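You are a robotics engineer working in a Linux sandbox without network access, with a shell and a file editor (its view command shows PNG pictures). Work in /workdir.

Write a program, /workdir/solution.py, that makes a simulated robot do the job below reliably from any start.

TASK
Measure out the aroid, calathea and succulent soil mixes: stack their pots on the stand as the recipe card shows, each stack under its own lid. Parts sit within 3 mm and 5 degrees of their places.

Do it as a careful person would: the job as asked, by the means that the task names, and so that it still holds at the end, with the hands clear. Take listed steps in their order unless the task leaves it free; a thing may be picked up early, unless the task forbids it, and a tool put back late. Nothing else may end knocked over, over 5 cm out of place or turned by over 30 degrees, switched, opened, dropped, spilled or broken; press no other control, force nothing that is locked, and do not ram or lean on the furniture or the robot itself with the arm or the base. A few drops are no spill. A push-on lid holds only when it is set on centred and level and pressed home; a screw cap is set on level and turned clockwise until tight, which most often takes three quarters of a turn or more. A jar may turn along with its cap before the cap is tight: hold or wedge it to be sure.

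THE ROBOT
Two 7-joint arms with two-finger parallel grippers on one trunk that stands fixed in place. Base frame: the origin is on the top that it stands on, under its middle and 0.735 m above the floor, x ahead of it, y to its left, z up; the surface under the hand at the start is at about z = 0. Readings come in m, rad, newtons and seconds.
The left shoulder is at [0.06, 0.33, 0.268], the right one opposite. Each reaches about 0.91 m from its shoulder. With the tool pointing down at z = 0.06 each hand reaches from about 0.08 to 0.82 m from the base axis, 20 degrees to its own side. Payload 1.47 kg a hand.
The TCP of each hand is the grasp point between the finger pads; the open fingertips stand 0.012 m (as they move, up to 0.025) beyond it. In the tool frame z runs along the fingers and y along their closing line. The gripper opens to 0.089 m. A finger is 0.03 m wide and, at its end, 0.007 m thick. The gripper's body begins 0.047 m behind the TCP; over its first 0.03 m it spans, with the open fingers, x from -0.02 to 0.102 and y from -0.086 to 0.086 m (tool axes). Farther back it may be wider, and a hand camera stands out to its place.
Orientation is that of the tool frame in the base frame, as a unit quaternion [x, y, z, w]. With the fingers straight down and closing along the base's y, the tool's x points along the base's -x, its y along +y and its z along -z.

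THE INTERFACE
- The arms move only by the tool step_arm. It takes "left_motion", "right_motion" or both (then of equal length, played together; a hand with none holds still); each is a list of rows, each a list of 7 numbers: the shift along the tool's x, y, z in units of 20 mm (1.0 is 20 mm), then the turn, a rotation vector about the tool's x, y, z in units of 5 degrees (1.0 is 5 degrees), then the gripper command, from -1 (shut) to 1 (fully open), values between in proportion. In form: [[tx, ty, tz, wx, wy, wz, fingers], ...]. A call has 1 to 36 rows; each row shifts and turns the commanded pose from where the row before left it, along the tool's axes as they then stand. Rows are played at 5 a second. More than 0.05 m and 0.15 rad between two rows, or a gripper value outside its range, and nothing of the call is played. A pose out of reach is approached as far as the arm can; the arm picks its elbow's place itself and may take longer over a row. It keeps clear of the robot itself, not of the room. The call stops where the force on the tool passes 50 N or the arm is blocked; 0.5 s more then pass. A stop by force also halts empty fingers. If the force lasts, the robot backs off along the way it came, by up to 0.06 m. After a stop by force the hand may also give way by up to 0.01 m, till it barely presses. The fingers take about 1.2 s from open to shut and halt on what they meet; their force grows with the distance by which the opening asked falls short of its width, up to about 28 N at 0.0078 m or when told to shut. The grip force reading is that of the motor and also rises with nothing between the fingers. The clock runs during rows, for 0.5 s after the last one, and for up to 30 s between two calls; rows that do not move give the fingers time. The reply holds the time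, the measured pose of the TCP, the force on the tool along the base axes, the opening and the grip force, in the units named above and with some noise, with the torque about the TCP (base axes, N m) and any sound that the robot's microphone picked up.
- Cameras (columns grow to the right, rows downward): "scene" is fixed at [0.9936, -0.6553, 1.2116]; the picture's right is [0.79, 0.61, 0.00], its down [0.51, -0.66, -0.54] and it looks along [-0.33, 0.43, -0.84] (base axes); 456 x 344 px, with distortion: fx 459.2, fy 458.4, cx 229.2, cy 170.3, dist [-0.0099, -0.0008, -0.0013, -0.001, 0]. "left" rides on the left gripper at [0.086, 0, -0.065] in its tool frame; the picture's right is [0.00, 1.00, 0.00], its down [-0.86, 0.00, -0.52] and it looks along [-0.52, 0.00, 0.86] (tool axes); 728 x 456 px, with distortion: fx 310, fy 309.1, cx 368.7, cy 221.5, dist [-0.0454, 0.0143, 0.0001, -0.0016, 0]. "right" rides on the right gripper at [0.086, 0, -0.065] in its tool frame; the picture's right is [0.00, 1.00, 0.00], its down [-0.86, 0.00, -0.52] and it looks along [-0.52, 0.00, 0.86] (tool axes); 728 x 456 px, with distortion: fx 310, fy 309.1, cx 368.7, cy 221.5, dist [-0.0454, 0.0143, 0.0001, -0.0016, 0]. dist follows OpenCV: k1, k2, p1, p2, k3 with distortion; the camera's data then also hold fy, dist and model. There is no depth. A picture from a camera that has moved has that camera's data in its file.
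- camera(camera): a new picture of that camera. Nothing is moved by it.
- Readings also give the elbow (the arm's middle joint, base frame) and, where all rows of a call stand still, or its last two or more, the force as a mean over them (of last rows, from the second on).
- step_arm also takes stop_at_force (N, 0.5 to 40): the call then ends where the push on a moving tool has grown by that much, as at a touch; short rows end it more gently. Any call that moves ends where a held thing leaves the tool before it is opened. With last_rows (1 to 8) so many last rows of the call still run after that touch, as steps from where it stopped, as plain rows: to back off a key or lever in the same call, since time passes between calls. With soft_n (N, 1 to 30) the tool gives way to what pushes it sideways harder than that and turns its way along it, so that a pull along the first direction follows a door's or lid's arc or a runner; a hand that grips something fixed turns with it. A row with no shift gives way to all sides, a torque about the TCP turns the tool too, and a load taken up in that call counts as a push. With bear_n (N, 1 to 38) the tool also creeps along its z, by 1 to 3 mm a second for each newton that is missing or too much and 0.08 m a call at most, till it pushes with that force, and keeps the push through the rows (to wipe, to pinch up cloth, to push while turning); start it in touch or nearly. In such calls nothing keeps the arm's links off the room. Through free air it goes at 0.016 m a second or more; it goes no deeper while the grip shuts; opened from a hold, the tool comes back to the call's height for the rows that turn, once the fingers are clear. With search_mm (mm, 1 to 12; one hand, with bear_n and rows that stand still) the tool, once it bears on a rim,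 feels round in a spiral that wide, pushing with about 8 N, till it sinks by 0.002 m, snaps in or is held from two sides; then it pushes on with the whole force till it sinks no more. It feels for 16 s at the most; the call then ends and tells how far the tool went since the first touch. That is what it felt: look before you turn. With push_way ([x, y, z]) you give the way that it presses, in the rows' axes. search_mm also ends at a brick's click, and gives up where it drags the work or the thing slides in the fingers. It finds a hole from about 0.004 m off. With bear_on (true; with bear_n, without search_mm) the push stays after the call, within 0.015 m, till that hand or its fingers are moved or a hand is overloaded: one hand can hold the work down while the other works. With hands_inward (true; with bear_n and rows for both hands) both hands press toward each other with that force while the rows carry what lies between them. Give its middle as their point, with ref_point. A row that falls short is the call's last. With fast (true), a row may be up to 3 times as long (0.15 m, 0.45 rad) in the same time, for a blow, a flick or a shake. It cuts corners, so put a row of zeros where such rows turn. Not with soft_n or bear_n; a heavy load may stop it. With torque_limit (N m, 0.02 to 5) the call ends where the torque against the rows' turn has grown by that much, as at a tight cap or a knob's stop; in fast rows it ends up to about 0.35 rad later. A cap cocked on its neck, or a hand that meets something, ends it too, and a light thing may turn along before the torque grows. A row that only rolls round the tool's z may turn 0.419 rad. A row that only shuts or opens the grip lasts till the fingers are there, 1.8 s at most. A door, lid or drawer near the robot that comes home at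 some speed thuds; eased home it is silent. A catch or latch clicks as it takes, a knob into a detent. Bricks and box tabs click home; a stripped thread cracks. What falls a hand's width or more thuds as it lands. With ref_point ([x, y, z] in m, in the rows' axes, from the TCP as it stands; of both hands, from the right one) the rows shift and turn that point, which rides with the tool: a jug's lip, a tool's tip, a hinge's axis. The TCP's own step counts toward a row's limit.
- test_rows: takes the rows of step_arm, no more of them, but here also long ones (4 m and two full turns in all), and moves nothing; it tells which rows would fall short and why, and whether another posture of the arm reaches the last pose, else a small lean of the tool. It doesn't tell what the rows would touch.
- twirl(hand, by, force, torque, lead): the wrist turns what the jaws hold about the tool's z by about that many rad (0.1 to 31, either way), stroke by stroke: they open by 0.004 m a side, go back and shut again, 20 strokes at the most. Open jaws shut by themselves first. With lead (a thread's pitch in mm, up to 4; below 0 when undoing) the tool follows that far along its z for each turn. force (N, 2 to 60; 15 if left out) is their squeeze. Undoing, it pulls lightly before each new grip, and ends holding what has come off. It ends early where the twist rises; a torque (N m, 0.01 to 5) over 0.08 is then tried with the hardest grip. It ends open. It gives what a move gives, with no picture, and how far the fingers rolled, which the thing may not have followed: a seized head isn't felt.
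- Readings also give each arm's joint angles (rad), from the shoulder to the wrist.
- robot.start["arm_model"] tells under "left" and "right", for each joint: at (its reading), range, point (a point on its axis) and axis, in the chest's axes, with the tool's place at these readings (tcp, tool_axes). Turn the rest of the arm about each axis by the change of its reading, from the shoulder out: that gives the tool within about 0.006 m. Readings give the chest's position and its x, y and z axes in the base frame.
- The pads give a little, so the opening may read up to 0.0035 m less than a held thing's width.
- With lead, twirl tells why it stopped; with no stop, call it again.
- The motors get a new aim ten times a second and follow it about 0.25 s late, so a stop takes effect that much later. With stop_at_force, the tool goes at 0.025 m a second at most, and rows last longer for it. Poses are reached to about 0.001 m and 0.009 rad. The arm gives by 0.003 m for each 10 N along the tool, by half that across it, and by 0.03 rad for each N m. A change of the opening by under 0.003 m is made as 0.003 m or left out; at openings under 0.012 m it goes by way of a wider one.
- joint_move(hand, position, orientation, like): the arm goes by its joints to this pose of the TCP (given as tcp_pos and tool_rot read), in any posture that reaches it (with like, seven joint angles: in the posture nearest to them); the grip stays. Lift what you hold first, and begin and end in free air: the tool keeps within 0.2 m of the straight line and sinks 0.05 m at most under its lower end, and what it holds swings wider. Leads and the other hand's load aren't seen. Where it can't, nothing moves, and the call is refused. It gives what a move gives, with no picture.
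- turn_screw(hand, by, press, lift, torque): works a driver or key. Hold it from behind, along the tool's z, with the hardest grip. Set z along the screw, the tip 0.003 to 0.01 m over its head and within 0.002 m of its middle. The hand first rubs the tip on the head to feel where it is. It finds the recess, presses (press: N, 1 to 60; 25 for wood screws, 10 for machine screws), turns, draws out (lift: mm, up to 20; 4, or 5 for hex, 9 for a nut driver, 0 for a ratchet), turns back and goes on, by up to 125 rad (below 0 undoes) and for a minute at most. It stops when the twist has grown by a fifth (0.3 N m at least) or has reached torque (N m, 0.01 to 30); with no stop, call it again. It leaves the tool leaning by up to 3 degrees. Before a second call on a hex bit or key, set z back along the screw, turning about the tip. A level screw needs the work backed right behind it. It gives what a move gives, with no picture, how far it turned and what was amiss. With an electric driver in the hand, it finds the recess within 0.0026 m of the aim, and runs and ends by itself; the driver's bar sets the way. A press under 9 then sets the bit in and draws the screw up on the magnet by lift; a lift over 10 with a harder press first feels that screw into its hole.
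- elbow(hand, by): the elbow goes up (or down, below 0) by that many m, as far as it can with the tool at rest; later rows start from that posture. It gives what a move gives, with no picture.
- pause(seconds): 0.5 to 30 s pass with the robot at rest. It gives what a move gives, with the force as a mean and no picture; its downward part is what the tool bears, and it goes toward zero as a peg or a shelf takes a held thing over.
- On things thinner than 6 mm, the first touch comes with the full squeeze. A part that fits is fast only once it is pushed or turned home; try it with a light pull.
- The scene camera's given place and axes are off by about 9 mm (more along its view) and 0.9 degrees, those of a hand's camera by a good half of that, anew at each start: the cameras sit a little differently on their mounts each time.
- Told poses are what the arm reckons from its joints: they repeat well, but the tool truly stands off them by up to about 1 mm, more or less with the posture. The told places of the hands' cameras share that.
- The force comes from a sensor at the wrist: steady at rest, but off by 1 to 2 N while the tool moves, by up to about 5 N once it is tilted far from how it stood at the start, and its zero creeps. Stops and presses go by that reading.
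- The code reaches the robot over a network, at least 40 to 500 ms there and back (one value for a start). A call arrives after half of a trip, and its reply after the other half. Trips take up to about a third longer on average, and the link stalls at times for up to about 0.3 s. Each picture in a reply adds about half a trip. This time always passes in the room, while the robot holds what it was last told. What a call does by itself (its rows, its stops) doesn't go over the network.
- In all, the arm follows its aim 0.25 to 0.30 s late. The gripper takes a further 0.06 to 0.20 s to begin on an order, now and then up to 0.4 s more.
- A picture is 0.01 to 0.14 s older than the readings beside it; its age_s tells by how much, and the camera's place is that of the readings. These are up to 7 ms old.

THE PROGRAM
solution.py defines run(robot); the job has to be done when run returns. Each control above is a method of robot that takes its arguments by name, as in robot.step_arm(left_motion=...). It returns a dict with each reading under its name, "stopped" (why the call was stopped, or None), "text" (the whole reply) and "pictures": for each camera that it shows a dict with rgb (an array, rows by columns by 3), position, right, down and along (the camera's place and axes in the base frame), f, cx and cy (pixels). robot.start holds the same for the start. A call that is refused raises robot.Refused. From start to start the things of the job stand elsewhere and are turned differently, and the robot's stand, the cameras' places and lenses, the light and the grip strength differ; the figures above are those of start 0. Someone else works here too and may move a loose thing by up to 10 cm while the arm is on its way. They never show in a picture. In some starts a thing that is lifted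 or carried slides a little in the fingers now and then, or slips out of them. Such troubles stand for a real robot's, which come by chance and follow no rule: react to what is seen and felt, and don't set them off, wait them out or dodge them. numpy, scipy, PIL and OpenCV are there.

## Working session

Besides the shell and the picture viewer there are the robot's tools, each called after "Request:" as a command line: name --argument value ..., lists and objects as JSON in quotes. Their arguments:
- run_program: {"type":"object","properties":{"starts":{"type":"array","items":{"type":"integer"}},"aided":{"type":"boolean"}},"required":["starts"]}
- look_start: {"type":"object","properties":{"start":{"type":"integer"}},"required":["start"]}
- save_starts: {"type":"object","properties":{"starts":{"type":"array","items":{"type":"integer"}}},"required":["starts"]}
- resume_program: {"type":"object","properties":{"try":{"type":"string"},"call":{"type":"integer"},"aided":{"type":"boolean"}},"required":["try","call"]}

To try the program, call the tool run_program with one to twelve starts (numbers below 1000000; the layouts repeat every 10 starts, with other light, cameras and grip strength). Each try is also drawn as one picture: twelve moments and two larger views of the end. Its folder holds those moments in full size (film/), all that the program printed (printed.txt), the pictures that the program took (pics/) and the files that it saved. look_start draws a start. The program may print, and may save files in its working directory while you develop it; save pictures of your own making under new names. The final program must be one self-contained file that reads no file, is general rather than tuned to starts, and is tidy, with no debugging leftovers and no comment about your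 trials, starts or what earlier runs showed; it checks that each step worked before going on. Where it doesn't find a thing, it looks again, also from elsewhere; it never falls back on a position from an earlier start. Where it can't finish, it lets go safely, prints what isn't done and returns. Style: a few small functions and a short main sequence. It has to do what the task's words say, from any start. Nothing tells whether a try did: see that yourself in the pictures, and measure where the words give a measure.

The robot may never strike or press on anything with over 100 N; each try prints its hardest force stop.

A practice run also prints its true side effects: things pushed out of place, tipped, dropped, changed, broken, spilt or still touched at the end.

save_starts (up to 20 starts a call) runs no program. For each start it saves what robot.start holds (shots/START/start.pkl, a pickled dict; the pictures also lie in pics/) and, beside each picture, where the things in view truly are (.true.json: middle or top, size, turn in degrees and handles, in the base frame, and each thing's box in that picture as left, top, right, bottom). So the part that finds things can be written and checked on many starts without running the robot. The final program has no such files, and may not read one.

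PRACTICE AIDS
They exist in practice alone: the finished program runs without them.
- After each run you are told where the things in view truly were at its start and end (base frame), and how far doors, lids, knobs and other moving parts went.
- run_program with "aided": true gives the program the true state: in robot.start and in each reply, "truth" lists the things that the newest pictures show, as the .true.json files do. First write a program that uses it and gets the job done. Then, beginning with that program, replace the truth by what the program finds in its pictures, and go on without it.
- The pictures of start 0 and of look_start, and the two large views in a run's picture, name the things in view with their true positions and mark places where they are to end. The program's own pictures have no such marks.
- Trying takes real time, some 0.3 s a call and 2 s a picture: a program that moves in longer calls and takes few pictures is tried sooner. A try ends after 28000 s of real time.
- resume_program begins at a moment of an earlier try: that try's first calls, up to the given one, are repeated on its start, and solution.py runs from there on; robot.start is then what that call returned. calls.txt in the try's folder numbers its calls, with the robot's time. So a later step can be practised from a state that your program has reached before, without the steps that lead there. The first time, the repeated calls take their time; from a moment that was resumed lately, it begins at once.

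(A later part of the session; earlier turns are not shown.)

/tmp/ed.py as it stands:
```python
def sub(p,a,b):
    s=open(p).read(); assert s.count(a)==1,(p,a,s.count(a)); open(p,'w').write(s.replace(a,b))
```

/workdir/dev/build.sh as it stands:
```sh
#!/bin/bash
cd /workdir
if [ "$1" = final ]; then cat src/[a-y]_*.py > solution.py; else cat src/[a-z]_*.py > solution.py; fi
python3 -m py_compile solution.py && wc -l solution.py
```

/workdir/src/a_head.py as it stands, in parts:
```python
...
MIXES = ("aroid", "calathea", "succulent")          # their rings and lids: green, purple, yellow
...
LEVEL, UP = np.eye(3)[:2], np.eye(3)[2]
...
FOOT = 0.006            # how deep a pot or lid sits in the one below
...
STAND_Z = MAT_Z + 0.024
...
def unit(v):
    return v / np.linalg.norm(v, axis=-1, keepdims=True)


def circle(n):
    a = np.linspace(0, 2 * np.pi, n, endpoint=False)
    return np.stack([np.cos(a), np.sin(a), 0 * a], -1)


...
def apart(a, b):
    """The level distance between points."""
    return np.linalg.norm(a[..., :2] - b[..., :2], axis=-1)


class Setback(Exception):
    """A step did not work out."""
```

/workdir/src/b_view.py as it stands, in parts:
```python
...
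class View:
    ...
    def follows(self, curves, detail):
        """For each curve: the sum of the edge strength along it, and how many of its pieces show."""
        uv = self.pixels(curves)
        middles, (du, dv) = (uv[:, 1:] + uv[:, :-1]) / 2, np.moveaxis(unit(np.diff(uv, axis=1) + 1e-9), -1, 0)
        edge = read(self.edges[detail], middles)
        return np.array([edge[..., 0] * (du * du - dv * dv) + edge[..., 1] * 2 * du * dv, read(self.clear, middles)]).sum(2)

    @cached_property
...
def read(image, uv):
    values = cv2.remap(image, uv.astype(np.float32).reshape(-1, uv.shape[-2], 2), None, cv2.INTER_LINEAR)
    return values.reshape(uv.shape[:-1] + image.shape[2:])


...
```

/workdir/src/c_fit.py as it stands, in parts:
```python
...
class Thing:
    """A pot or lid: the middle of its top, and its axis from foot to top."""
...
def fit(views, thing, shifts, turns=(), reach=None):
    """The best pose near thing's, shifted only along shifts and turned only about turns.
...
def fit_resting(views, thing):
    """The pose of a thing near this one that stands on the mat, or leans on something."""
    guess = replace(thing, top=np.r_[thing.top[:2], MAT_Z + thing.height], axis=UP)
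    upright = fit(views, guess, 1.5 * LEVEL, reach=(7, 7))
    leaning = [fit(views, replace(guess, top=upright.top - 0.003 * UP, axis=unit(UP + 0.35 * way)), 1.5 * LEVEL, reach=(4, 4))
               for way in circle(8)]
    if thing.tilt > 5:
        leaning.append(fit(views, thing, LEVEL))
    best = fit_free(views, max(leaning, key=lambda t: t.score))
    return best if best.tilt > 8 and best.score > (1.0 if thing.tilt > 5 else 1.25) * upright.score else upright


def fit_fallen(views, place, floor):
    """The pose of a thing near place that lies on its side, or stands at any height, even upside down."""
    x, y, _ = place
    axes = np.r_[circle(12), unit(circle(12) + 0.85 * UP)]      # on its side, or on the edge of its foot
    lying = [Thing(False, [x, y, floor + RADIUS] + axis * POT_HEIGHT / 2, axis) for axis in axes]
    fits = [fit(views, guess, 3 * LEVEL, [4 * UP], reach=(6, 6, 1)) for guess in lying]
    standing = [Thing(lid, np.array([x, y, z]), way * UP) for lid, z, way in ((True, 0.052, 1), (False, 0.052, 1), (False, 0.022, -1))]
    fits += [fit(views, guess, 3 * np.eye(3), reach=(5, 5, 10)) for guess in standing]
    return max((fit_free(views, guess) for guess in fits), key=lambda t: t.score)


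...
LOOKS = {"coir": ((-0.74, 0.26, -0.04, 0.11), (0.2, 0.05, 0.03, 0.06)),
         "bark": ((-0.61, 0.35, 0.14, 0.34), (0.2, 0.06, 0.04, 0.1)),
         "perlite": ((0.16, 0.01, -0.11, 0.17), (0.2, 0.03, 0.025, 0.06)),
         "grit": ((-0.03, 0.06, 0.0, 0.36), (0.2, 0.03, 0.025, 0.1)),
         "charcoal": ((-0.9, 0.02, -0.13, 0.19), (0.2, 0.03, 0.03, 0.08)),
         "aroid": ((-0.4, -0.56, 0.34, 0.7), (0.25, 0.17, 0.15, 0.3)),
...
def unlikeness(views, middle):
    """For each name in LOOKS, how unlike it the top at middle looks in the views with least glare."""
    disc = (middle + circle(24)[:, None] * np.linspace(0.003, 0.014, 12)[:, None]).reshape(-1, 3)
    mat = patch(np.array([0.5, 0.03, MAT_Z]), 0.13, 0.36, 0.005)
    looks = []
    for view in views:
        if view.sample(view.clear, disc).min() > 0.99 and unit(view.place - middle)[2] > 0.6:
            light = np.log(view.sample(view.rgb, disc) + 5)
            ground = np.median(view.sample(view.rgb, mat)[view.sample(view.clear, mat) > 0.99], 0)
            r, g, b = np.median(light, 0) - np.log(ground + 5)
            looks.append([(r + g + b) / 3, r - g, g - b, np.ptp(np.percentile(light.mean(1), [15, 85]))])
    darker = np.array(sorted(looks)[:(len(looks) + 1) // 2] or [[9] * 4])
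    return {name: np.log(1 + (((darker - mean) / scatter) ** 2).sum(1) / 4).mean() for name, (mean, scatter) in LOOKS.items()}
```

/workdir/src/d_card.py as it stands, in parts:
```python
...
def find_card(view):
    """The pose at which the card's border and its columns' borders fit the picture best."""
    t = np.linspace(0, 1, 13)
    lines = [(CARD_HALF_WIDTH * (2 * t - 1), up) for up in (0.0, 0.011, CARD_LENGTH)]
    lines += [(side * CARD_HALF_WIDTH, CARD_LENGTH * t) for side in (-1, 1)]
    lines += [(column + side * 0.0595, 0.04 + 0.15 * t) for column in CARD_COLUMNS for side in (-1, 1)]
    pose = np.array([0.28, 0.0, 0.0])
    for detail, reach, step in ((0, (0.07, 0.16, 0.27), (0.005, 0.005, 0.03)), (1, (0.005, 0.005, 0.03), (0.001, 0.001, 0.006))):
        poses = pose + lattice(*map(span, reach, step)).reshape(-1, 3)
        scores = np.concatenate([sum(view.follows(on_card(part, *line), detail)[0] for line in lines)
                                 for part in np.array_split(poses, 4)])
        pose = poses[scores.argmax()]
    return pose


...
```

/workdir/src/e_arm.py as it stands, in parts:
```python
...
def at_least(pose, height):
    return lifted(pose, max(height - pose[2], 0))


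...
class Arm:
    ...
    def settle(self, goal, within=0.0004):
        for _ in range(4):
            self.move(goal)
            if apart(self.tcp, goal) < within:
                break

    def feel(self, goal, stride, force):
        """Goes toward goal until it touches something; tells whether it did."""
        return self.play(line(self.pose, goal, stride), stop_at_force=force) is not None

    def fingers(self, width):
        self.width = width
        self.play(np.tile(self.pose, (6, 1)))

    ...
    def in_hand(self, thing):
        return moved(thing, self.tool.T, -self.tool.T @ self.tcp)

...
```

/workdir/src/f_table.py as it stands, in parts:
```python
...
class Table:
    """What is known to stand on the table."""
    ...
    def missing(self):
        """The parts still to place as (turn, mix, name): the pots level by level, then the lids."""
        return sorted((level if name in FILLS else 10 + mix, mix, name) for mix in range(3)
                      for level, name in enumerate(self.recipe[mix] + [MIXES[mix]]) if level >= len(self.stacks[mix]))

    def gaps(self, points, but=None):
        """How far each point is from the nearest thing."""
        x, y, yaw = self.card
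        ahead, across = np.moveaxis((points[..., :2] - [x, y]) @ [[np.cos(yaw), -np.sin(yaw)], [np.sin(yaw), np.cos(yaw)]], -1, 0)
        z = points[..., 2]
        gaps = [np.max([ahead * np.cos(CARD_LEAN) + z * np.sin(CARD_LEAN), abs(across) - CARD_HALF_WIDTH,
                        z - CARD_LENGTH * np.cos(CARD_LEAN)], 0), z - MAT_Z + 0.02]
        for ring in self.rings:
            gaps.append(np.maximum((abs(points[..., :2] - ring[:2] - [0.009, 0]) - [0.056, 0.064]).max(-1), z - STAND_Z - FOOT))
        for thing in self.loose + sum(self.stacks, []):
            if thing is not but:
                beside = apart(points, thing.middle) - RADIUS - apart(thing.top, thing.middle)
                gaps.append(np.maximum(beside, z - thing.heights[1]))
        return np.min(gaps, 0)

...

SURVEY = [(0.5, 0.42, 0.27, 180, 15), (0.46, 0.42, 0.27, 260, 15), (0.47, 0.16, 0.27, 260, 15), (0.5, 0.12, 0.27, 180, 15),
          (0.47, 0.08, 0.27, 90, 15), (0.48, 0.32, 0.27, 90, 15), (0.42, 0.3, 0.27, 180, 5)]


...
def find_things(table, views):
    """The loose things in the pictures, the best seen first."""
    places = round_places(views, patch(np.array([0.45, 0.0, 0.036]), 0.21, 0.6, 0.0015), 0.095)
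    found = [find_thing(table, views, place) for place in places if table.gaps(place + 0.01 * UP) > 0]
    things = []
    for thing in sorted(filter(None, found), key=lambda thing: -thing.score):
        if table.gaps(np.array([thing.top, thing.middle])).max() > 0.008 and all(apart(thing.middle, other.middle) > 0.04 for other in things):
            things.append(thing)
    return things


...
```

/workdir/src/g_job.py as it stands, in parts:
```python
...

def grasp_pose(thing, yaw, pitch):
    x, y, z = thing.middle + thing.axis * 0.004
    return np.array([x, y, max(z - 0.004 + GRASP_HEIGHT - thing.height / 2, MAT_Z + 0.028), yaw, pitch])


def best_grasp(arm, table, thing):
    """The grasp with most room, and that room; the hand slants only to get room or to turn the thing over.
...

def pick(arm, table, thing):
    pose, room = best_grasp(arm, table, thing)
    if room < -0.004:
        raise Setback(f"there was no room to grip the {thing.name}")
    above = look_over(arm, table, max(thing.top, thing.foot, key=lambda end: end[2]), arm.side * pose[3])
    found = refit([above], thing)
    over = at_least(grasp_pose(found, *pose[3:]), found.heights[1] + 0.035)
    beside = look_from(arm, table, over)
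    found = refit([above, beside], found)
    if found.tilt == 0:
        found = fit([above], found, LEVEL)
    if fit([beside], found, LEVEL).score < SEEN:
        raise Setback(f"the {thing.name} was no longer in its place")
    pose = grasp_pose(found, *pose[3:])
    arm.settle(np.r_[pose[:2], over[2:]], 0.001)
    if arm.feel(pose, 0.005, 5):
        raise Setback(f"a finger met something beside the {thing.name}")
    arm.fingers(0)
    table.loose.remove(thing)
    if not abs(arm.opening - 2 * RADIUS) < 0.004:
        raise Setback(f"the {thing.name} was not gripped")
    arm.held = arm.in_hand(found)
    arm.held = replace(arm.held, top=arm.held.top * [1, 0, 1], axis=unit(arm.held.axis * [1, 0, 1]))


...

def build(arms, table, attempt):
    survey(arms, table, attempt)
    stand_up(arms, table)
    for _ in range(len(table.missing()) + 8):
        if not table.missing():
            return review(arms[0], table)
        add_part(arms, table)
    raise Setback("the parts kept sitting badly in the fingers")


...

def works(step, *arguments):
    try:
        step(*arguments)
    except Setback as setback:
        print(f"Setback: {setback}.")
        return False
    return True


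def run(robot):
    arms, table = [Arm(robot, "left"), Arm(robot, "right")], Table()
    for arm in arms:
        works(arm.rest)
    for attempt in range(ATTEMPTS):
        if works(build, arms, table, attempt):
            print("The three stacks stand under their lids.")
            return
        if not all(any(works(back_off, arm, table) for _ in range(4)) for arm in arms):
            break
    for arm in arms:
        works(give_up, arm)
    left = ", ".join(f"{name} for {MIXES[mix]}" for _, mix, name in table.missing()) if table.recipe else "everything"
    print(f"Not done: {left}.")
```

```bash
cd /workdir; python3 - <<'EOF'
exec(open('/tmp/ed.py').read())
G='src/g_job.py'; E='src/e_arm.py'; C='src/c_fit.py'; F='src/f_table.py'; A='src/a_head.py'; B='src/b_view.py'; D='src/d_card.py'
sub(B,'''        return np.array([edge[..., 0] * (du * du - dv * dv) + edge[..., 1] * 2 * du * dv, read(self.clear, middles)]).sum(2)
''','''        along = edge[..., 0] * (du * du - dv * dv) + edge[..., 1] * 2 * du * dv
        return np.array([along, read(self.clear, middles)]).sum(2)
''')
sub(C,'''    leaning = [fit(views, replace(guess, top=upright.top - 0.003 * UP, axis=unit(UP + 0.35 * way)), 1.5 * LEVEL, reach=(4, 4))
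               for way in circle(8)]
''','''    tilted = [replace(guess, top=upright.top - 0.003 * UP, axis=unit(UP + 0.35 * way)) for way in circle(8)]
    leaning = [fit(views, start, 1.5 * LEVEL, reach=(4, 4)) for start in tilted]
''')
sub(C,'''    fits = [fit(views, guess, 3 * LEVEL, [4 * UP], reach=(6, 6, 1)) for guess in lying]
    standing = [Thing(lid, np.array([x, y, z]), way * UP) for lid, z, way in ((True, 0.052, 1), (False, 0.052, 1), (False, 0.022, -1))]
''','''    standing = [Thing(lid, np.array([x, y, z]), axis)
                for lid, z, axis in ((True, 0.052, UP), (False, 0.052, UP), (False, 0.022, -UP))]
    fits = [fit(views, guess, 3 * LEVEL, [4 * UP], reach=(6, 6, 1)) for guess in lying]
''')
sub(C,'''    return {name: np.log(1 + (((darker - mean) / scatter) ** 2).sum(1) / 4).mean() for name, (mean, scatter) in LOOKS.items()}''',
'''    return {name: np.log(1 + (((darker - mean) / scatter) ** 2).sum(1) / 4).mean()
            for name, (mean, scatter) in LOOKS.items()}''')
sub(D,'''    for detail, reach, step in ((0, (0.07, 0.16, 0.27), (0.005, 0.005, 0.03)), (1, (0.005, 0.005, 0.03), (0.001, 0.001, 0.006))):
''','''    coarse, fine = (0.005, 0.005, 0.03), (0.001, 0.001, 0.006)
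    for detail, reach, step in ((0, (0.07, 0.16, 0.27), coarse), (1, coarse, fine)):
''')
sub(F,'''        ahead, across = np.moveaxis((points[..., :2] - [x, y]) @ [[np.cos(yaw), -np.sin(yaw)], [np.sin(yaw), np.cos(yaw)]], -1, 0)
        z = points[..., 2]
''','''        ahead, across, z = np.moveaxis((points - [x, y, 0]) @ Rotation.from_rotvec(yaw * UP).as_matrix(), -1, 0)
''')
sub(F,'''            gaps.append(np.maximum((abs(points[..., :2] - ring[:2] - [0.009, 0]) - [0.056, 0.064]).max(-1), z - STAND_Z - FOOT))
''','''            beside = (abs(points[..., :2] - ring[:2] - [0.009, 0]) - [0.056, 0.064]).max(-1)
            gaps.append(np.maximum(beside, z - STAND_Z - FOOT))
''')
sub(F,'''SURVEY = [(0.5, 0.42, 0.27, 180, 15), (0.46, 0.42, 0.27, 260, 15), (0.47, 0.16, 0.27, 260, 15), (0.5, 0.12, 0.27, 180, 15),
          (0.47, 0.08, 0.27, 90, 15), (0.48, 0.32, 0.27, 90, 15), (0.42, 0.3, 0.27, 180, 5)]
''','''SURVEY = [(0.5, 0.42, 0.27, 180, 15), (0.46, 0.42, 0.27, 260, 15), (0.47, 0.16, 0.27, 260, 15),
          (0.5, 0.12, 0.27, 180, 15), (0.47, 0.08, 0.27, 90, 15), (0.48, 0.32, 0.27, 90, 15), (0.42, 0.3, 0.27, 180, 5)]
''')
sub(F,'''        if table.gaps(np.array([thing.top, thing.middle])).max() > 0.008 and all(apart(thing.middle, other.middle) > 0.04 for other in things):
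''','''        new = all(apart(thing.middle, other.middle) > 0.04 for other in things)
        if new and table.gaps(np.array([thing.top, thing.middle])).max() > 0.008:
''')
sub(G,'''def grasp_pose(thing, yaw, pitch):
''','''def grasp_pose(thing, yaw, pitch):
    """The pose that takes thing by its upper part, with the fingertips off the mat."""
''')
sub(G,'''def pick(arm, table, thing):
    pose, room = best_grasp(arm, table, thing)
    if room < -0.004:
        raise Setback(f"there was no room to grip the {thing.name}")
    above =''','''def approach(arm, table, thing, pose):
    """Brings the open fingers over thing, turned as in pose, and tells where exactly it is."""
    above =''')
sub(G,'''    pose = grasp_pose(found, *pose[3:])
    arm.settle(np.r_[pose[:2], over[2:]], 0.001)
    if arm.feel(pose, 0.005, 5):
''','''    arm.settle(at_least(grasp_pose(found, *pose[3:]), over[2]), 0.001)
    return found


def pick(arm, table, thing):
    """Takes thing into the fingers."""
    pose, room = best_grasp(arm, table, thing)
    if room < -0.004:
        raise Setback(f"there was no room to grip the {thing.name}")
    found = approach(arm, table, thing, pose)
    if arm.feel(grasp_pose(found, *pose[3:]), 0.005, 5):
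''')
sub(G,'''    arm.held = arm.in_hand(found)
    arm.held = replace(arm.held, top=arm.held.top * [1, 0, 1], axis=unit(arm.held.axis * [1, 0, 1]))
''','''    held = arm.in_hand(found)
    arm.held = replace(held, top=held.top * [1, 0, 1], axis=unit(held.axis * [1, 0, 1]))    # the fingers centre it
''')
sub(G,'''def build(arms, table, attempt):
''','''def build(arms, table, attempt):
    """Surveys the table and stacks all that is still missing."""
''')
sub(G,'''def works(step, *arguments):
''','''def works(step, *arguments):
    """Does a step; tells whether it went without a setback."""
''')
sub(G,'''    left = ", ".join(f"{name} for {MIXES[mix]}" for _, mix, name in table.missing()) if table.recipe else "everything"
    print(f"Not done: {left}.")''','''    print(f"Not done: {table.describe_missing()}.")''')
sub(F,'''    def gaps(self, points, but=None):''','''    def describe_missing(self):
        if self.recipe is None:
            return "all three stacks"
        return ", ".join(f"the {MIXES[mix]} {'lid' if name in MIXES else name}" for _, mix, name in self.missing())

    def gaps(self, points, but=None):''')
EOF
dev/build.sh final; awk 'length>120{print FILENAME":"FNR": "length}' src/[a-y]_*.py; python3 - <<'EOF'
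import ast,re
s=open('/workdir/solution.py').read(); t=ast.parse(s)
names=set()
for n in ast.walk(t):
    if isinstance(n,(ast.FunctionDef,ast.ClassDef)): names.add(n.name)
for n in t.body:
    if isinstance(n,ast.Assign):
        names|={x.id for x in ast.walk(n.targets[0]) if isinstance(x,ast.Name)}
print([n for n in names if len(re.findall(r'\b'+n+r'\b',s))<2])
print(max((n.end_lineno-n.lineno+1,n.name) for n in ast.walk(t) if isinstance(n,ast.FunctionDef)))
EOF
python3 - <<'EOF'
# gaps unchanged?
import glob,numpy as np
def load(d):
    g={}; exec(''.join(open(f).read() for f in sorted(glob.glob(d+'/[a-y]_*.py'))),g); return g
import sys,types
R=[]
for d in ('/workdir/keep/src_018','/workdir/src'):
    m=types.ModuleType('m'); sys.modules['m']=m; exec(''.join(open(f).read() for f in sorted(glob.glob(d+'/[a-y]_*.py'))),m.__dict__)
    T=m.Table(); T.card=np.array([0.3,0.02,0.2]); T.rings=np.array([[0.4,-0.07,0.036],[0.4,0.02,0.036],[0.4,0.11,0.036]])
    P=np.random.default_rng(0).uniform([0.1,-0.4,0],[0.6,0.4,0.3],(50,20,3)); R.append(T.gaps(P)); print(T.gaps(P[0,0]))
print(abs(R[0]-R[1]).max())
EOF
```

```text
1051 solution.py
['run']
(26, 'calibrate')
0.02329205718085841
0.02329205718085841
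5.551115123125783e-17
```

```bash
cd /workdir; rm -rf runs/015_* runs/016_* runs/017_*; rm -rf keep/src_018; cp -r src keep/src_019; dev/build.sh
```

```text
1118 solution.py
```

Request:
run_program --starts '[100,101,102,103,104,105,106,107,108,109,114,116]'

```text
start 100: the program ran to its end; ended at 986 s after 538 calls; force stops 0; side effects: none; picture: runs/019_start100/film.png
truly, at the start (base frame, m): coco coir pot middle [0.566, -0.177, 0.027], turned -103.0 degrees; orchid bark pot middle [0.529, 0.101, 0.027], turned -161.0 degrees; perlite pot middle [0.556, 0.446, 0.027], turned -2.0 degrees; orchid bark pot middle [0.561, -0.421, 0.027], turned 147.0 degrees; charcoal pot middle [0.624, 0.124, 0.027], turned -23.0 degrees; aroid lid middle [0.438, 0.31, 0.019], turned -87.0 degrees; coco coir pot middle [0.474, -0.215, 0.027], turned -104.0 degrees; coco coir pot middle [0.392, 0.424, 0.027], turned -96.0 degrees; orchid bark pot middle [0.343, -0.315, 0.027], turned -92.0 degrees; coco coir pot middle [0.474, 0.196, 0.027], turned 177.0 degrees; perlite pot middle [0.636, 0.042, 0.027], turned -20.0 degrees; calathea lid middle [0.566, 0.201, 0.019], turned 178.0 degrees; grit pot middle [0.358, 0.212, 0.027], turned -92.0 degrees; coco coir pot middle [0.32, 0.289, 0.025], turned 104.0 degrees; grit pot middle [0.538, -0.039, 0.027], turned 153.0 degrees; perlite pot middle [0.388, -0.19, 0.027], turned -59.0 degrees
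truly, at the end (base frame, m): coco coir pot middle [0.402, -0.077, 0.051], turned -103.0 degrees; orchid bark pot middle [0.402, -0.077, 0.081], turned -160.0 degrees; perlite pot middle [0.402, 0.016, 0.171], turned -2.0 degrees; orchid bark pot middle [0.401, 0.015, 0.111], turned 147.0 degrees; charcoal pot middle [0.403, -0.077, 0.171], turned -27.0 degrees; aroid lid middle [0.403, -0.076, 0.193], turned -87.0 degrees; coco coir pot middle [0.402, 0.015, 0.051], turned -134.0 degrees; coco coir pot middle [0.401, 0.015, 0.081], turned -96.0 degrees; orchid bark pot middle [0.403, -0.077, 0.141], turned -92.0 degrees; coco coir pot middle [0.402, 0.107, 0.081], turned 132.0 degrees; perlite pot middle [0.403, -0.077, 0.111], turned 26.0 degrees; calathea lid middle [0.402, 0.016, 0.193], turned 173.0 degrees; grit pot middle [0.402, 0.107, 0.111], turned 178.0 degrees; coco coir pot middle [0.401, 0.016, 0.141], turned 107.0 degrees; grit pot middle [0.402, 0.107, 0.051], turned 153.0 degrees; perlite pot middle [0.402, 0.107, 0.141], turned 31.0 degrees
The three stacks stand under their lids.

start 101: the program ran to its end; ended at 860 s after 508 calls; force stops 0; side effects: none; picture: runs/019_start101/film.png
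truly, at the start (base frame, m): coco coir pot middle [0.527, -0.18, 0.027], turned -11.0 degrees; orchid bark pot middle [0.377, 0.321, 0.027], turned 36.0 degrees; perlite pot middle [0.508, 0.438, 0.027], turned -36.0 degrees; orchid bark pot middle [0.623, -0.275, 0.027], turned 24.0 degrees; charcoal pot middle [0.527, 0.086, 0.027], turned -12.0 degrees; aroid lid middle [0.36, 0.414, 0.019], turned -129.0 degrees; coco coir pot middle [0.537, -0.282, 0.027], turned 9.0 degrees; coco coir pot middle [0.62, 0.213, 0.027], turned 167.0 degrees; orchid bark pot middle [0.596, -0.384, 0.027], turned 91.0 degrees; coco coir pot middle [0.495, 0.319, 0.027], turned 90.0 degrees; perlite pot middle [0.56, -0.107, 0.027], turned 89.0 degrees; calathea lid middle [0.634, -0.052, 0.019], turned -18.0 degrees; grit pot middle [0.633, 0.395, 0.027], turned 35.0 degrees; coco coir pot middle [0.633, 0.086, 0.027], turned -2.0 degrees; grit pot middle [0.382, -0.238, 0.027], turned -14.0 degrees; perlite pot middle [0.384, -0.381, 0.027], turned -139.0 degrees
truly, at the end (base frame, m): coco coir pot middle [0.402, 0.107, 0.081], turned -41.0 degrees; orchid bark pot middle [0.402, -0.078, 0.081], turned 36.0 degrees; perlite pot middle [0.402, 0.106, 0.141], turned -36.0 degrees; orchid bark pot middle [0.402, 0.015, 0.111], turned 24.0 degrees; charcoal pot middle [0.401, -0.078, 0.171], turned -12.0 degrees; aroid lid middle [0.401, -0.078, 0.193], turned -129.0 degrees; coco coir pot middle [0.402, 0.015, 0.141], turned 9.0 degrees; coco coir pot middle [0.402, -0.077, 0.051], turned 168.0 degrees; orchid bark pot middle [0.402, -0.077, 0.141], turned 91.0 degrees; coco coir pot middle [0.402, 0.014, 0.081], turned 90.0 degrees; perlite pot middle [0.402, -0.078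, 0.111], turned 89.0 degrees; calathea lid middle [0.402, 0.014, 0.193], turned -18.0 degrees; grit pot middle [0.402, 0.107, 0.051], turned 35.0 degrees; coco coir pot middle [0.402, 0.015, 0.051], turned -2.0 degrees; grit pot middle [0.402, 0.107, 0.111], turned -10.0 degrees; perlite pot middle [0.402, 0.014, 0.171], turned -140.0 degrees
The three stacks stand under their lids.

start 102: the program ran to its end; ended at 1010 s after 592 calls; force stops 0; side effects: none; picture: runs/019_start102/film.png
truly, at the start (base frame, m): coco coir pot middle [0.527, -0.181, 0.027], turned 136.0 degrees; orchid bark pot middle [0.466, 0.247, 0.027], turned -91.0 degrees; perlite pot middle [0.437, 0.356, 0.027], turned -129.0 degrees; orchid bark pot middle [0.482, -0.264, 0.027], turned -64.0 degrees; charcoal pot middle [0.635, 0.023, 0.027], turned 142.0 degrees; aroid lid middle [0.594, 0.409, 0.019], turned -2.0 degrees; coco coir pot middle [0.352, -0.367, 0.027], turned -20.0 degrees; coco coir pot middle [0.335, 0.354, 0.027], turned -79.0 degrees; orchid bark pot middle [0.388, -0.28, 0.027], turned -146.0 degrees; coco coir pot middle [0.482, 0.464, 0.025], turned 37.0 degrees; perlite pot middle [0.478, -0.361, 0.027], turned -9.0 degrees; calathea lid middle [0.534, 0.039, 0.019], turned 104.0 degrees; grit pot middle [0.542, 0.328, 0.027], turned 123.0 degrees; coco coir pot middle [0.539, 0.128, 0.027], turned 76.0 degrees; grit pot middle [0.514, -0.077, 0.027], turned -55.0 degrees; perlite pot middle [0.388, -0.19, 0.027], turned -59.0 degrees
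truly, at the end (base frame, m): coco coir pot middle [0.401, 0.015, 0.051], turned 121.0 degrees; orchid bark pot middle [0.402, -0.078, 0.141], turned -91.0 degrees; perlite pot middle [0.401, 0.106, 0.141], turned -130.0 degrees; orchid bark pot middle [0.402, -0.077, 0.081], turned -108.0 degrees; charcoal pot middle [0.402, -0.078, 0.171], turned 142.0 degrees; aroid lid middle [0.402, -0.078, 0.193], turned -2.0 degrees; coco coir pot middle [0.401, 0.016, 0.081], turned -35.0 degrees; coco coir pot middle [0.401, 0.015, 0.141], turned -79.0 degrees; orchid bark pot middle [0.401, 0.015, 0.111], turned 169.0 degrees; coco coir pot middle [0.402, 0.106, 0.081], turned -50.0 degrees; perlite pot middle [0.402, 0.015, 0.171], turned -9.0 degrees; calathea lid middle [0.402, 0.015, 0.193], turned 104.0 degrees; grit pot middle [0.402, 0.107, 0.051], turned 124.0 degrees; coco coir pot middle [0.402, -0.077, 0.051], turned 91.0 degrees; grit pot middle [0.401, 0.106, 0.111], turned -55.0 degrees; perlite pot middle [0.402, -0.078, 0.111], turned 17.0 degrees
Setback: the coir was no longer in its place.
The three stacks stand under their lids.

start 103: the program ran to its end; ended at 1215 s after 653 calls; force stops 0; side effects: none; picture: runs/019_start103/film.png
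truly, at the start (base frame, m): coco coir pot middle [0.635, -0.254, 0.027], turned 180.0 degrees; orchid bark pot middle [0.49, 0.261, 0.027], turned -30.0 degrees; perlite pot middle [0.633, 0.311, 0.027], turned 13.0 degrees; orchid bark pot middle [0.539, -0.274, 0.027], turned -95.0 degrees; charcoal pot middle [0.629, 0.08, 0.027], turned 104.0 degrees; aroid lid middle [0.503, 0.42, 0.019], turned 17.0 degrees; coco coir pot middle [0.342, -0.368, 0.027], turned 7.0 degrees; coco coir pot middle [0.357, 0.322, 0.027], turned 90.0 degrees; orchid bark pot middle [0.374, -0.203, 0.027], turned -12.0 degrees; coco coir pot middle [0.389, 0.22, 0.027], turned -109.0 degrees; perlite pot middle [0.477, -0.174, 0.027], turned -128.0 degrees; calathea lid middle [0.527, 0.115, 0.019], turned 65.0 degrees; grit pot middle [0.616, 0.401, 0.027], turned 22.0 degrees; coco coir pot middle [0.59, 0.229, 0.027], turned -170.0 degrees; grit pot middle [0.598, -0.386, 0.027], turned -163.0 degrees; perlite pot middle [0.57, -0.109, 0.027], turned 87.0 degrees
truly, at the end (base frame, m): coco coir pot middle [0.401, -0.077, 0.051], turned -179.0 degrees; orchid bark pot middle [0.4, -0.078, 0.081], turned -33.0 degrees; perlite pot middle [0.402, 0.014, 0.171], turned 13.0 degrees; orchid bark pot middle [0.402, 0.015, 0.111], turned -94.0 degrees; charcoal pot middle [0.402, -0.078, 0.171], turned 104.0 degrees; aroid lid middle [0.402, -0.078, 0.193], turned 17.0 degrees; coco coir pot middle [0.402, 0.015, 0.141], turned 7.0 degrees; coco coir pot middle [0.401, 0.015, 0.081], turned 90.0 degrees; orchid bark pot middle [0.401, -0.078, 0.141], turned 48.0 degrees; coco coir pot middle [0.402, 0.106, 0.081], turned 160.0 degrees; perlite pot middle [0.401, 0.106, 0.141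], turned -83.0 degrees; calathea lid middle [0.402, 0.014, 0.193], turned 65.0 degrees; grit pot middle [0.402, 0.106, 0.051], turned 51.0 degrees; coco coir pot middle [0.401, 0.014, 0.051], turned 174.0 degrees; grit pot middle [0.401, 0.107, 0.111], turned -163.0 degrees; perlite pot middle [0.401, -0.078, 0.111], turned 87.0 degrees
Setback: the bark was no longer in its place.
Setback: stopped in row 18 (left hand): the held thing left the tool; the commanded pose is now the measured one.
Setback: stopped in row 13 (right hand): the held thing left the tool; the commanded pose is now the measured one.
The three stacks stand under their lids.

start 104: the program ran to its end; ended at 1053 s after 570 calls; force stops 0; side effects: none; picture: runs/019_start104/film.png
truly, at the start (base frame, m): coco coir pot middle [0.625, 0.037, 0.027], turned 111.0 degrees; orchid bark pot middle [0.484, 0.27, 0.027], turned 127.0 degrees; perlite pot middle [0.493, 0.395, 0.027], turned -56.0 degrees; orchid bark pot middle [0.616, -0.216, 0.027], turned 16.0 degrees; charcoal pot middle [0.627, 0.259, 0.027], turned -122.0 degrees; aroid lid middle [0.618, 0.354, 0.019], turned 150.0 degrees; coco coir pot middle [0.55, -0.361, 0.027], turned -10.0 degrees; coco coir pot middle [0.313, 0.341, 0.023], turned 31.0 degrees; orchid bark pot middle [0.315, -0.235, 0.024], turned 139.0 degrees; coco coir pot middle [0.369, 0.468, 0.027], turned 25.0 degrees; perlite pot middle [0.476, -0.18, 0.027], turned 156.0 degrees; calathea lid middle [0.505, 0.03, 0.019], turned -95.0 degrees; grit pot middle [0.585, 0.435, 0.027], turned 11.0 degrees; coco coir pot middle [0.388, 0.256, 0.027], turned -52.0 degrees; grit pot middle [0.636, -0.051, 0.027], turned 33.0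 degrees; perlite pot middle [0.5, -0.268, 0.027], turned 159.0 degrees
truly, at the end (base frame, m): coco coir pot middle [0.402, -0.027, 0.051], turned 155.0 degrees; orchid bark pot middle [0.402, 0.065, 0.111], turned 97.0 degrees; perlite pot middle [0.401, 0.158, 0.141], turned -55.0 degrees; orchid bark pot middle [0.402, -0.027, 0.081], turned 16.0 degrees; charcoal pot middle [0.401, -0.026, 0.171], turned -122.0 degrees; aroid lid middle [0.402, -0.026, 0.193], turned 151.0 degrees; coco coir pot middle [0.401, 0.157, 0.081], turned -10.0 degrees; coco coir pot middle [0.401, 0.065, 0.051], turned -19.0 degrees; orchid bark pot middle [0.402, -0.027, 0.141], turned 142.0 degrees; coco coir pot middle [0.402, 0.065, 0.081], turned 25.0 degrees; perlite pot middle [0.402, -0.027, 0.111], turned -174.0 degrees; calathea lid middle [0.402, 0.064, 0.193], turned -95.0 degrees; grit pot middle [0.401, 0.157, 0.111], turned 41.0 degrees; coco coir pot middle [0.402, 0.065, 0.141], turned -143.0 degrees; grit pot middle [0.402, 0.157, 0.051], turned 32.0 degrees; perlite pot middle [0.402, 0.065, 0.171], turned 160.0 degrees
Setback: the coir was no longer in its place.
The three stacks stand under their lids.

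start 105: the program ran to its end; ended at 893 s after 518 calls; force stops 0; side effects: none; picture: runs/019_start105/film.png
truly, at the start (base frame, m): coco coir pot middle [0.435, -0.291, 0.027], turned -151.0 degrees; orchid bark pot middle [0.611, 0.083, 0.027], turned -167.0 degrees; perlite pot middle [0.555, 0.305, 0.027], turned 80.0 degrees; orchid bark pot middle [0.617, -0.248, 0.027], turned -12.0 degrees; charcoal pot middle [0.513, 0.092, 0.027], turned -141.0 degrees; aroid lid middle [0.45, 0.442, 0.019], turned -137.0 degrees; coco coir pot middle [0.339, -0.368, 0.027], turned 88.0 degrees; coco coir pot middle [0.338, 0.307, 0.027], turned 140.0 degrees; orchid bark pot middle [0.569, -0.368, 0.027], turned -129.0 degrees; coco coir pot middle [0.389, 0.22, 0.027], turned -109.0 degrees; perlite pot middle [0.483, -0.19, 0.027], turned -72.0 degrees; calathea lid middle [0.555, -0.004, 0.019], turned -168.0 degrees; grit pot middle [0.593, 0.392, 0.027], turned -78.0 degrees; coco coir pot middle [0.449, 0.341, 0.027], turned -50.0 degrees; grit pot middle [0.576, -0.129, 0.027], turned -64.0 degrees; perlite pot middle [0.318, -0.281, 0.024], turned -30.0 degrees
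truly, at the end (base frame, m): coco coir pot middle [0.401, -0.078, 0.051], turned -151.0 degrees; orchid bark pot middle [0.401, -0.078, 0.081], turned -167.0 degrees; perlite pot middle [0.402, 0.106, 0.141], turned 80.0 degrees; orchid bark pot middle [0.402, 0.015, 0.111], turned -11.0 degrees; charcoal pot middle [0.401, -0.078, 0.171], turned -141.0 degrees; aroid lid middle [0.401, -0.078, 0.193], turned -137.0 degrees; coco coir pot middle [0.402, 0.015, 0.141], turned 133.0 degrees; coco coir pot middle [0.402, 0.015, 0.081], turned 140.0 degrees; orchid bark pot middle [0.401, -0.077, 0.141], turned -129.0 degrees; coco coir pot middle [0.402, 0.107, 0.081], turned 177.0 degrees; perlite pot middle [0.401, -0.077, 0.111], turned -43.0 degrees; calathea lid middle [0.402, 0.015, 0.193], turned -168.0 degrees; grit pot middle [0.402, 0.107, 0.051], turned -93.0 degrees; coco coir pot middle [0.402, 0.015, 0.051], turned -49.0 degrees; grit pot middle [0.402, 0.106, 0.111], turned -63.0 degrees; perlite pot middle [0.403, 0.015, 0.171], turned -27.0 degrees
The three stacks stand under their lids.

start 106: the program ran to its end; ended at 1171 s after 583 calls; force stops 0; side effects: none; picture: runs/019_start106/film.png
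truly, at the start (base frame, m): coco coir pot middle [0.342, -0.197, 0.027], turned 82.0 degrees; orchid bark pot middle [0.358, 0.31, 0.027], turned -106.0 degrees; perlite pot middle [0.588, 0.532, 0.027], turned 65.0 degrees; orchid bark pot middle [0.439, -0.279, 0.027], turned 9.0 degrees; charcoal pot middle [0.635, 0.197, 0.027], turned -80.0 degrees; aroid lid middle [0.569, 0.4, 0.019], turned -15.0 degrees; coco coir pot middle [0.549, -0.206, 0.027], turned -158.0 degrees; coco coir pot middle [0.551, 0.237, 0.027], turned -15.0 degrees; orchid bark pot middle [0.344, -0.277, 0.027], turned -16.0 degrees; coco coir pot middle [0.381, 0.392, 0.027], turned 178.0 degrees; perlite pot middle [0.63, -0.179, 0.027], turned 68.0 degrees; calathea lid middle [0.531, 0.16, 0.019], turned 6.0 degrees; grit pot middle [0.481, 0.413, 0.027], turned -22.0 degrees; coco coir pot middle [0.629, 0.321, 0.027], turned 17.0 degrees; grit pot middle [0.521, 0.029, 0.027], turned -15.0 degrees; perlite pot middle [0.388, -0.09, 0.027], turned -59.0 degrees
truly, at the end (base frame, m): coco coir pot middle [0.402, 0.023, 0.051], turned 127.0 degrees; orchid bark pot middle [0.402, 0.023, 0.141], turned 164.0 degrees; perlite pot middle [0.402, 0.206, 0.141], turned 63.0 degrees; orchid bark pot middle [0.402, 0.022, 0.081], turned 11.0 degrees; charcoal pot middle [0.402, 0.023, 0.171], turned -80.0 degrees; aroid lid middle [0.402, 0.023, 0.193], turned -15.0 degrees; coco coir pot middle [0.402, 0.115, 0.051], turned -158.0 degrees; coco coir pot middle [0.402, 0.207, 0.081], turned 60.0 degrees; orchid bark pot middle [0.401, 0.114, 0.111], turned -16.0 degrees; coco coir pot middle [0.4, 0.114, 0.141], turned 133.0 degrees; perlite pot middle [0.402, 0.023, 0.111],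 turned 63.0 degrees; calathea lid middle [0.401, 0.114, 0.193], turned 5.0 degrees; grit pot middle [0.402, 0.207, 0.051], turned -23.0 degrees; coco coir pot middle [0.401, 0.115, 0.081], turned 17.0 degrees; grit pot middle [0.402, 0.207, 0.111], turned -14.0 degrees; perlite pot middle [0.401, 0.115, 0.171], turned 16.0 degrees
Setback: stopped in row 8 (right hand): the held thing left the tool; the commanded pose is now the measured one.
The three stacks stand under their lids.

start 107: the program ran to its end; ended at 967 s after 587 calls; force stops 0; side effects: none; picture: runs/019_start107/film.png
truly, at the start (base frame, m): coco coir pot middle [0.578, -0.29, 0.027], turned 90.0 degrees; orchid bark pot middle [0.355, 0.121, 0.027], turned -36.0 degrees; perlite pot middle [0.484, 0.21, 0.027], turned 164.0 degrees; orchid bark pot middle [0.606, -0.43, 0.027], turned -70.0 degrees; charcoal pot middle [0.624, 0.006, 0.027], turned 82.0 degrees; aroid lid middle [0.531, 0.296, 0.019], turned 177.0 degrees; coco coir pot middle [0.614, -0.17, 0.027], turned 97.0 degrees; coco coir pot middle [0.487, 0.124, 0.027], turned -81.0 degrees; orchid bark pot middle [0.33, -0.4, 0.027], turned 170.0 degrees; coco coir pot middle [0.411, 0.296, 0.027], turned 9.0 degrees; perlite pot middle [0.477, -0.381, 0.027], turned -9.0 degrees; calathea lid middle [0.598, -0.085, 0.019], turned -69.0 degrees; grit pot middle [0.622, 0.269, 0.027], turned 77.0 degrees; coco coir pot middle [0.588, 0.165, 0.027], turned 110.0 degrees; grit pot middle [0.507, -0.195, 0.027], turned -77.0 degrees; perlite pot middle [0.363, -0.282, 0.027], turned 117.0 degrees
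truly, at the end (base frame, m): coco coir pot middle [0.401, -0.176, 0.051], turned 85.0 degrees; orchid bark pot middle [0.402, -0.085, 0.111], turned -111.0 degrees; perlite pot middle [0.402, 0.006, 0.141], turned 164.0 degrees; orchid bark pot middle [0.401, -0.176, 0.081], turned -70.0 degrees; charcoal pot middle [0.401, -0.176, 0.171], turned 82.0 degrees; aroid lid middle [0.401, -0.176, 0.193], turned 176.0 degrees; coco coir pot middle [0.401, -0.085, 0.051], turned 127.0 degrees; coco coir pot middle [0.402, 0.006, 0.081], turned -140.0 degrees; orchid bark pot middle [0.401, -0.175, 0.141], turned 170.0 degrees; coco coir pot middle [0.402, -0.085, 0.141], turned 9.0 degrees; perlite pot middle [0.401, -0.176, 0.111], turned -9.0 degrees; calathea lid middle [0.401, -0.085, 0.193], turned -69.0 degrees; grit pot middle [0.402, 0.006, 0.111], turned 77.0 degrees; coco coir pot middle [0.401, -0.085, 0.081], turned 110.0 degrees; grit pot middle [0.401, 0.007, 0.051], turned -78.0 degrees; perlite pot middle [0.402, -0.085, 0.171], turned -153.0 degrees
The three stacks stand under their lids.

start 108: the program ran to its end; ended at 952 s after 543 calls; force stops 0; side effects: none; picture: runs/019_start108/film.png
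truly, at the start (base frame, m): coco coir pot middle [0.635, -0.201, 0.027], turned 0.0 degrees; orchid bark pot middle [0.599, 0.022, 0.027], turned 169.0 degrees; perlite pot middle [0.56, 0.317, 0.027], turned -160.0 degrees; orchid bark pot middle [0.579, -0.421, 0.027], turned -163.0 degrees; charcoal pot middle [0.366, 0.387, 0.027], turned -42.0 degrees; aroid lid middle [0.496, 0.403, 0.019], turned -22.0 degrees; coco coir pot middle [0.483, -0.28, 0.027], turned 140.0 degrees; coco coir pot middle [0.33, 0.302, 0.027], turned -98.0 degrees; orchid bark pot middle [0.427, -0.413, 0.027], turned -95.0 degrees; coco coir pot middle [0.389, 0.22, 0.027], turned -109.0 degrees; perlite pot middle [0.512, 0.032, 0.027], turned 109.0 degrees; calathea lid middle [0.374, -0.169, 0.019], turned -85.0 degrees; grit pot middle [0.584, 0.409, 0.027], turned -157.0 degrees; coco coir pot middle [0.574, 0.156, 0.027], turned -34.0 degrees; grit pot middle [0.615, -0.07, 0.027], turned -36.0 degrees; perlite pot middle [0.528, -0.09, 0.027], turned 113.0 degrees
truly, at the end (base frame, m): coco coir pot middle [0.402, 0.015, 0.141], turned 0.0 degrees; orchid bark pot middle [0.402, -0.077, 0.081], turned -161.0 degrees; perlite pot middle [0.402, 0.014, 0.171], turned -160.0 degrees; orchid bark pot middle [0.401, -0.078, 0.141], turned -163.0 degrees; charcoal pot middle [0.401, -0.079, 0.171], turned -43.0 degrees; aroid lid middle [0.401, -0.079, 0.193], turned -22.0 degrees; coco coir pot middle [0.401, -0.078, 0.051], turned 140.0 degrees; coco coir pot middle [0.402, 0.015, 0.081], turned -128.0 degrees; orchid bark pot middle [0.402, 0.015, 0.111], turned -95.0 degrees; coco coir pot middle [0.402, 0.106, 0.081], turned 160.0 degrees; perlite pot middle [0.402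, 0.106, 0.141], turned 109.0 degrees; calathea lid middle [0.402, 0.015, 0.193], turned -9.0 degrees; grit pot middle [0.402, 0.107, 0.051], turned 173.0 degrees; coco coir pot middle [0.402, 0.014, 0.051], turned -33.0 degrees; grit pot middle [0.402, 0.107, 0.111], turned -36.0 degrees; perlite pot middle [0.401, -0.078, 0.111], turned 113.0 degrees
The three stacks stand under their lids.

start 109: the program ran to its end; ended at 1173 s after 678 calls; force stops 0; side effects: none; picture: runs/019_start109/film.png
truly, at the start (base frame, m): coco coir pot middle [0.637, -0.066, 0.027], turned -14.0 degrees; orchid bark pot middle [0.504, 0.264, 0.027], turned -124.0 degrees; perlite pot middle [0.356, 0.407, 0.027], turned 166.0 degrees; orchid bark pot middle [0.601, -0.377, 0.027], turned -39.0 degrees; charcoal pot middle [0.613, 0.108, 0.027], turned 147.0 degrees; aroid lid middle [0.556, 0.465, 0.016], turned -56.0 degrees; coco coir pot middle [0.433, -0.412, 0.027], turned -95.0 degrees; coco coir pot middle [0.457, 0.398, 0.027], turned -178.0 degrees; orchid bark pot middle [0.368, -0.316, 0.027], turned -48.0 degrees; coco coir pot middle [0.364, 0.312, 0.027], turned 156.0 degrees; perlite pot middle [0.503, -0.287, 0.027], turned -62.0 degrees; calathea lid middle [0.55, -0.02, 0.019], turned 135.0 degrees; grit pot middle [0.593, 0.372, 0.027], turned -56.0 degrees; coco coir pot middle [0.597, 0.284, 0.027], turned -130.0 degrees; grit pot middle [0.513, -0.169, 0.027], turned -89.0 degrees; perlite pot middle [0.422, -0.183, 0.027], turned 36.0 degrees
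truly, at the end (base frame, m): coco coir pot middle [0.4, -0.077, 0.051], turned -13.0 degrees; orchid bark pot middle [0.402, 0.014, 0.111], turned -122.0 degrees; perlite pot middle [0.402, 0.106, 0.141], turned 167.0 degrees; orchid bark pot middle [0.401, -0.077, 0.081], turned -38.0 degrees; charcoal pot middle [0.402, -0.077, 0.171], turned 147.0 degrees; aroid lid middle [0.403, -0.078, 0.193], turned -146.0 degrees; coco coir pot middle [0.402, 0.015, 0.141], turned -95.0 degrees; coco coir pot middle [0.402, 0.106, 0.081], turned -179.0 degrees; orchid bark pot middle [0.402, -0.077, 0.141], turned -48.0 degrees; coco coir pot middle [0.401, 0.014, 0.081], turned -158.0 degrees; perlite pot middle [0.402, -0.077, 0.111], turned -62.0 degrees; calathea lid middle [0.402, 0.016, 0.193], turned 135.0 degrees; grit pot middle [0.402, 0.107, 0.051], turned -57.0 degrees; coco coir pot middle [0.401, 0.014, 0.051], turned 171.0 degrees; grit pot middle [0.402, 0.106, 0.111], turned -71.0 degrees; perlite pot middle [0.402, 0.015, 0.171], turned 126.0 degrees
Setback: stopped in row 5 (right hand): the held thing left the tool; the commanded pose is now the measured one.
Setback: stopped in row 10 (right hand): the held thing left the tool; the commanded pose is now the measured one.
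The three stacks stand under their lids.

start 114: the program ran to its end; ended at 1007 s after 596 calls; force stops 0; side effects: none; picture: runs/019_start114/film.png
truly, at the start (base frame, m): coco coir pot middle [0.625, 0.037, 0.027], turned 111.0 degrees; orchid bark pot middle [0.484, 0.27, 0.027], turned 127.0 degrees; perlite pot middle [0.493, 0.395, 0.027], turned -56.0 degrees; orchid bark pot middle [0.616, -0.216, 0.027], turned 16.0 degrees; charcoal pot middle [0.627, 0.259, 0.027], turned -122.0 degrees; aroid lid middle [0.618, 0.354, 0.019], turned 150.0 degrees; coco coir pot middle [0.55, -0.361, 0.027], turned -10.0 degrees; coco coir pot middle [0.313, 0.341, 0.023], turned 31.0 degrees; orchid bark pot middle [0.315, -0.235, 0.024], turned 139.0 degrees; coco coir pot middle [0.369, 0.468, 0.027], turned 25.0 degrees; perlite pot middle [0.476, -0.18, 0.027], turned 156.0 degrees; calathea lid middle [0.505, 0.03, 0.019], turned -95.0 degrees; grit pot middle [0.585, 0.435, 0.027], turned 11.0 degrees; coco coir pot middle [0.388, 0.256, 0.027], turned -52.0 degrees; grit pot middle [0.636, -0.051, 0.027], turned 33.0 degrees; perlite pot middle [0.5, -0.268, 0.027], turned 159.0 degrees
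truly, at the end (base frame, m): coco coir pot middle [0.402, -0.027, 0.051], turned 156.0 degrees; orchid bark pot middle [0.402, 0.064, 0.111], turned 97.0 degrees; perlite pot middle [0.401, 0.157, 0.141], turned -56.0 degrees; orchid bark pot middle [0.402, -0.027, 0.081], turned 15.0 degrees; charcoal pot middle [0.403, -0.028, 0.171], turned -121.0 degrees; aroid lid middle [0.403, -0.028, 0.193], turned 151.0 degrees; coco coir pot middle [0.401, 0.157, 0.081], turned -10.0 degrees; coco coir pot middle [0.402, 0.064, 0.051], turned 29.0 degrees; orchid bark pot middle [0.403, -0.028, 0.141], turned -133.0 degrees; coco coir pot middle [0.402, 0.064, 0.081], turned 25.0 degrees; perlite pot middle [0.402, -0.028, 0.111], turned -174.0 degrees; calathea lid middle [0.403, 0.064, 0.193], turned -95.0 degrees; grit pot middle [0.401, 0.157, 0.111], turned 42.0 degrees; coco coir pot middle [0.403, 0.064, 0.141], turned -142.0 degrees; grit pot middle [0.402, 0.157, 0.051], turned 33.0 degrees; perlite pot middle [0.403, 0.064, 0.171], turned 156.0 degrees
Setback: stopped in row 9 (right hand): the held thing left the tool; the commanded pose is now the measured one.
The three stacks stand under their lids.

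start 116: the program ran to its end; ended at 1128 s after 569 calls; force stops 0; side effects: none; picture: runs/019_start116/film.png
truly, at the start (base frame, m): coco coir pot middle [0.342, -0.197, 0.027], turned 82.0 degrees; orchid bark pot middle [0.358, 0.31, 0.027], turned -106.0 degrees; perlite pot middle [0.588, 0.532, 0.027], turned 65.0 degrees; orchid bark pot middle [0.439, -0.279, 0.027], turned 9.0 degrees; charcoal pot middle [0.635, 0.197, 0.027], turned -80.0 degrees; aroid lid middle [0.569, 0.4, 0.019], turned -15.0 degrees; coco coir pot middle [0.549, -0.206, 0.027], turned -158.0 degrees; coco coir pot middle [0.551, 0.237, 0.027], turned -15.0 degrees; orchid bark pot middle [0.344, -0.277, 0.027], turned -16.0 degrees; coco coir pot middle [0.381, 0.392, 0.027], turned 178.0 degrees; perlite pot middle [0.63, -0.179, 0.027], turned 68.0 degrees; calathea lid middle [0.531, 0.16, 0.019], turned 6.0 degrees; grit pot middle [0.481, 0.413, 0.027], turned -22.0 degrees; coco coir pot middle [0.629, 0.321, 0.027], turned 17.0 degrees; grit pot middle [0.521, 0.029, 0.027], turned -15.0 degrees; perlite pot middle [0.388, -0.09, 0.027], turned -59.0 degrees
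truly, at the end (base frame, m): coco coir pot middle [0.402, 0.023, 0.051], turned 127.0 degrees; orchid bark pot middle [0.402, 0.021, 0.141], turned 164.0 degrees; perlite pot middle [0.402, 0.206, 0.141], turned 64.0 degrees; orchid bark pot middle [0.402, 0.022, 0.081], turned 9.0 degrees; charcoal pot middle [0.402, 0.021, 0.171], turned -80.0 degrees; aroid lid middle [0.402, 0.021, 0.193], turned -15.0 degrees; coco coir pot middle [0.402, 0.114, 0.051], turned -157.0 degrees; coco coir pot middle [0.402, 0.206, 0.081], turned -11.0 degrees; orchid bark pot middle [0.402, 0.114, 0.111], turned -16.0 degrees; coco coir pot middle [0.402, 0.114, 0.141], turned 133.0 degrees; perlite pot middle [0.402, 0.022, 0.111], turned 68.0 degrees; calathea lid middle [0.403, 0.113, 0.193], turned 6.0 degrees; grit pot middle [0.402, 0.207, 0.051], turned -23.0 degrees; coco coir pot middle [0.402, 0.114, 0.081], turned 17.0 degrees; grit pot middle [0.402, 0.205, 0.111], turned -15.0 degrees; perlite pot middle [0.402, 0.113, 0.171], turned 16.0 degrees
Setback: the coir was no longer in its place.
The three stacks stand under their lids.
```

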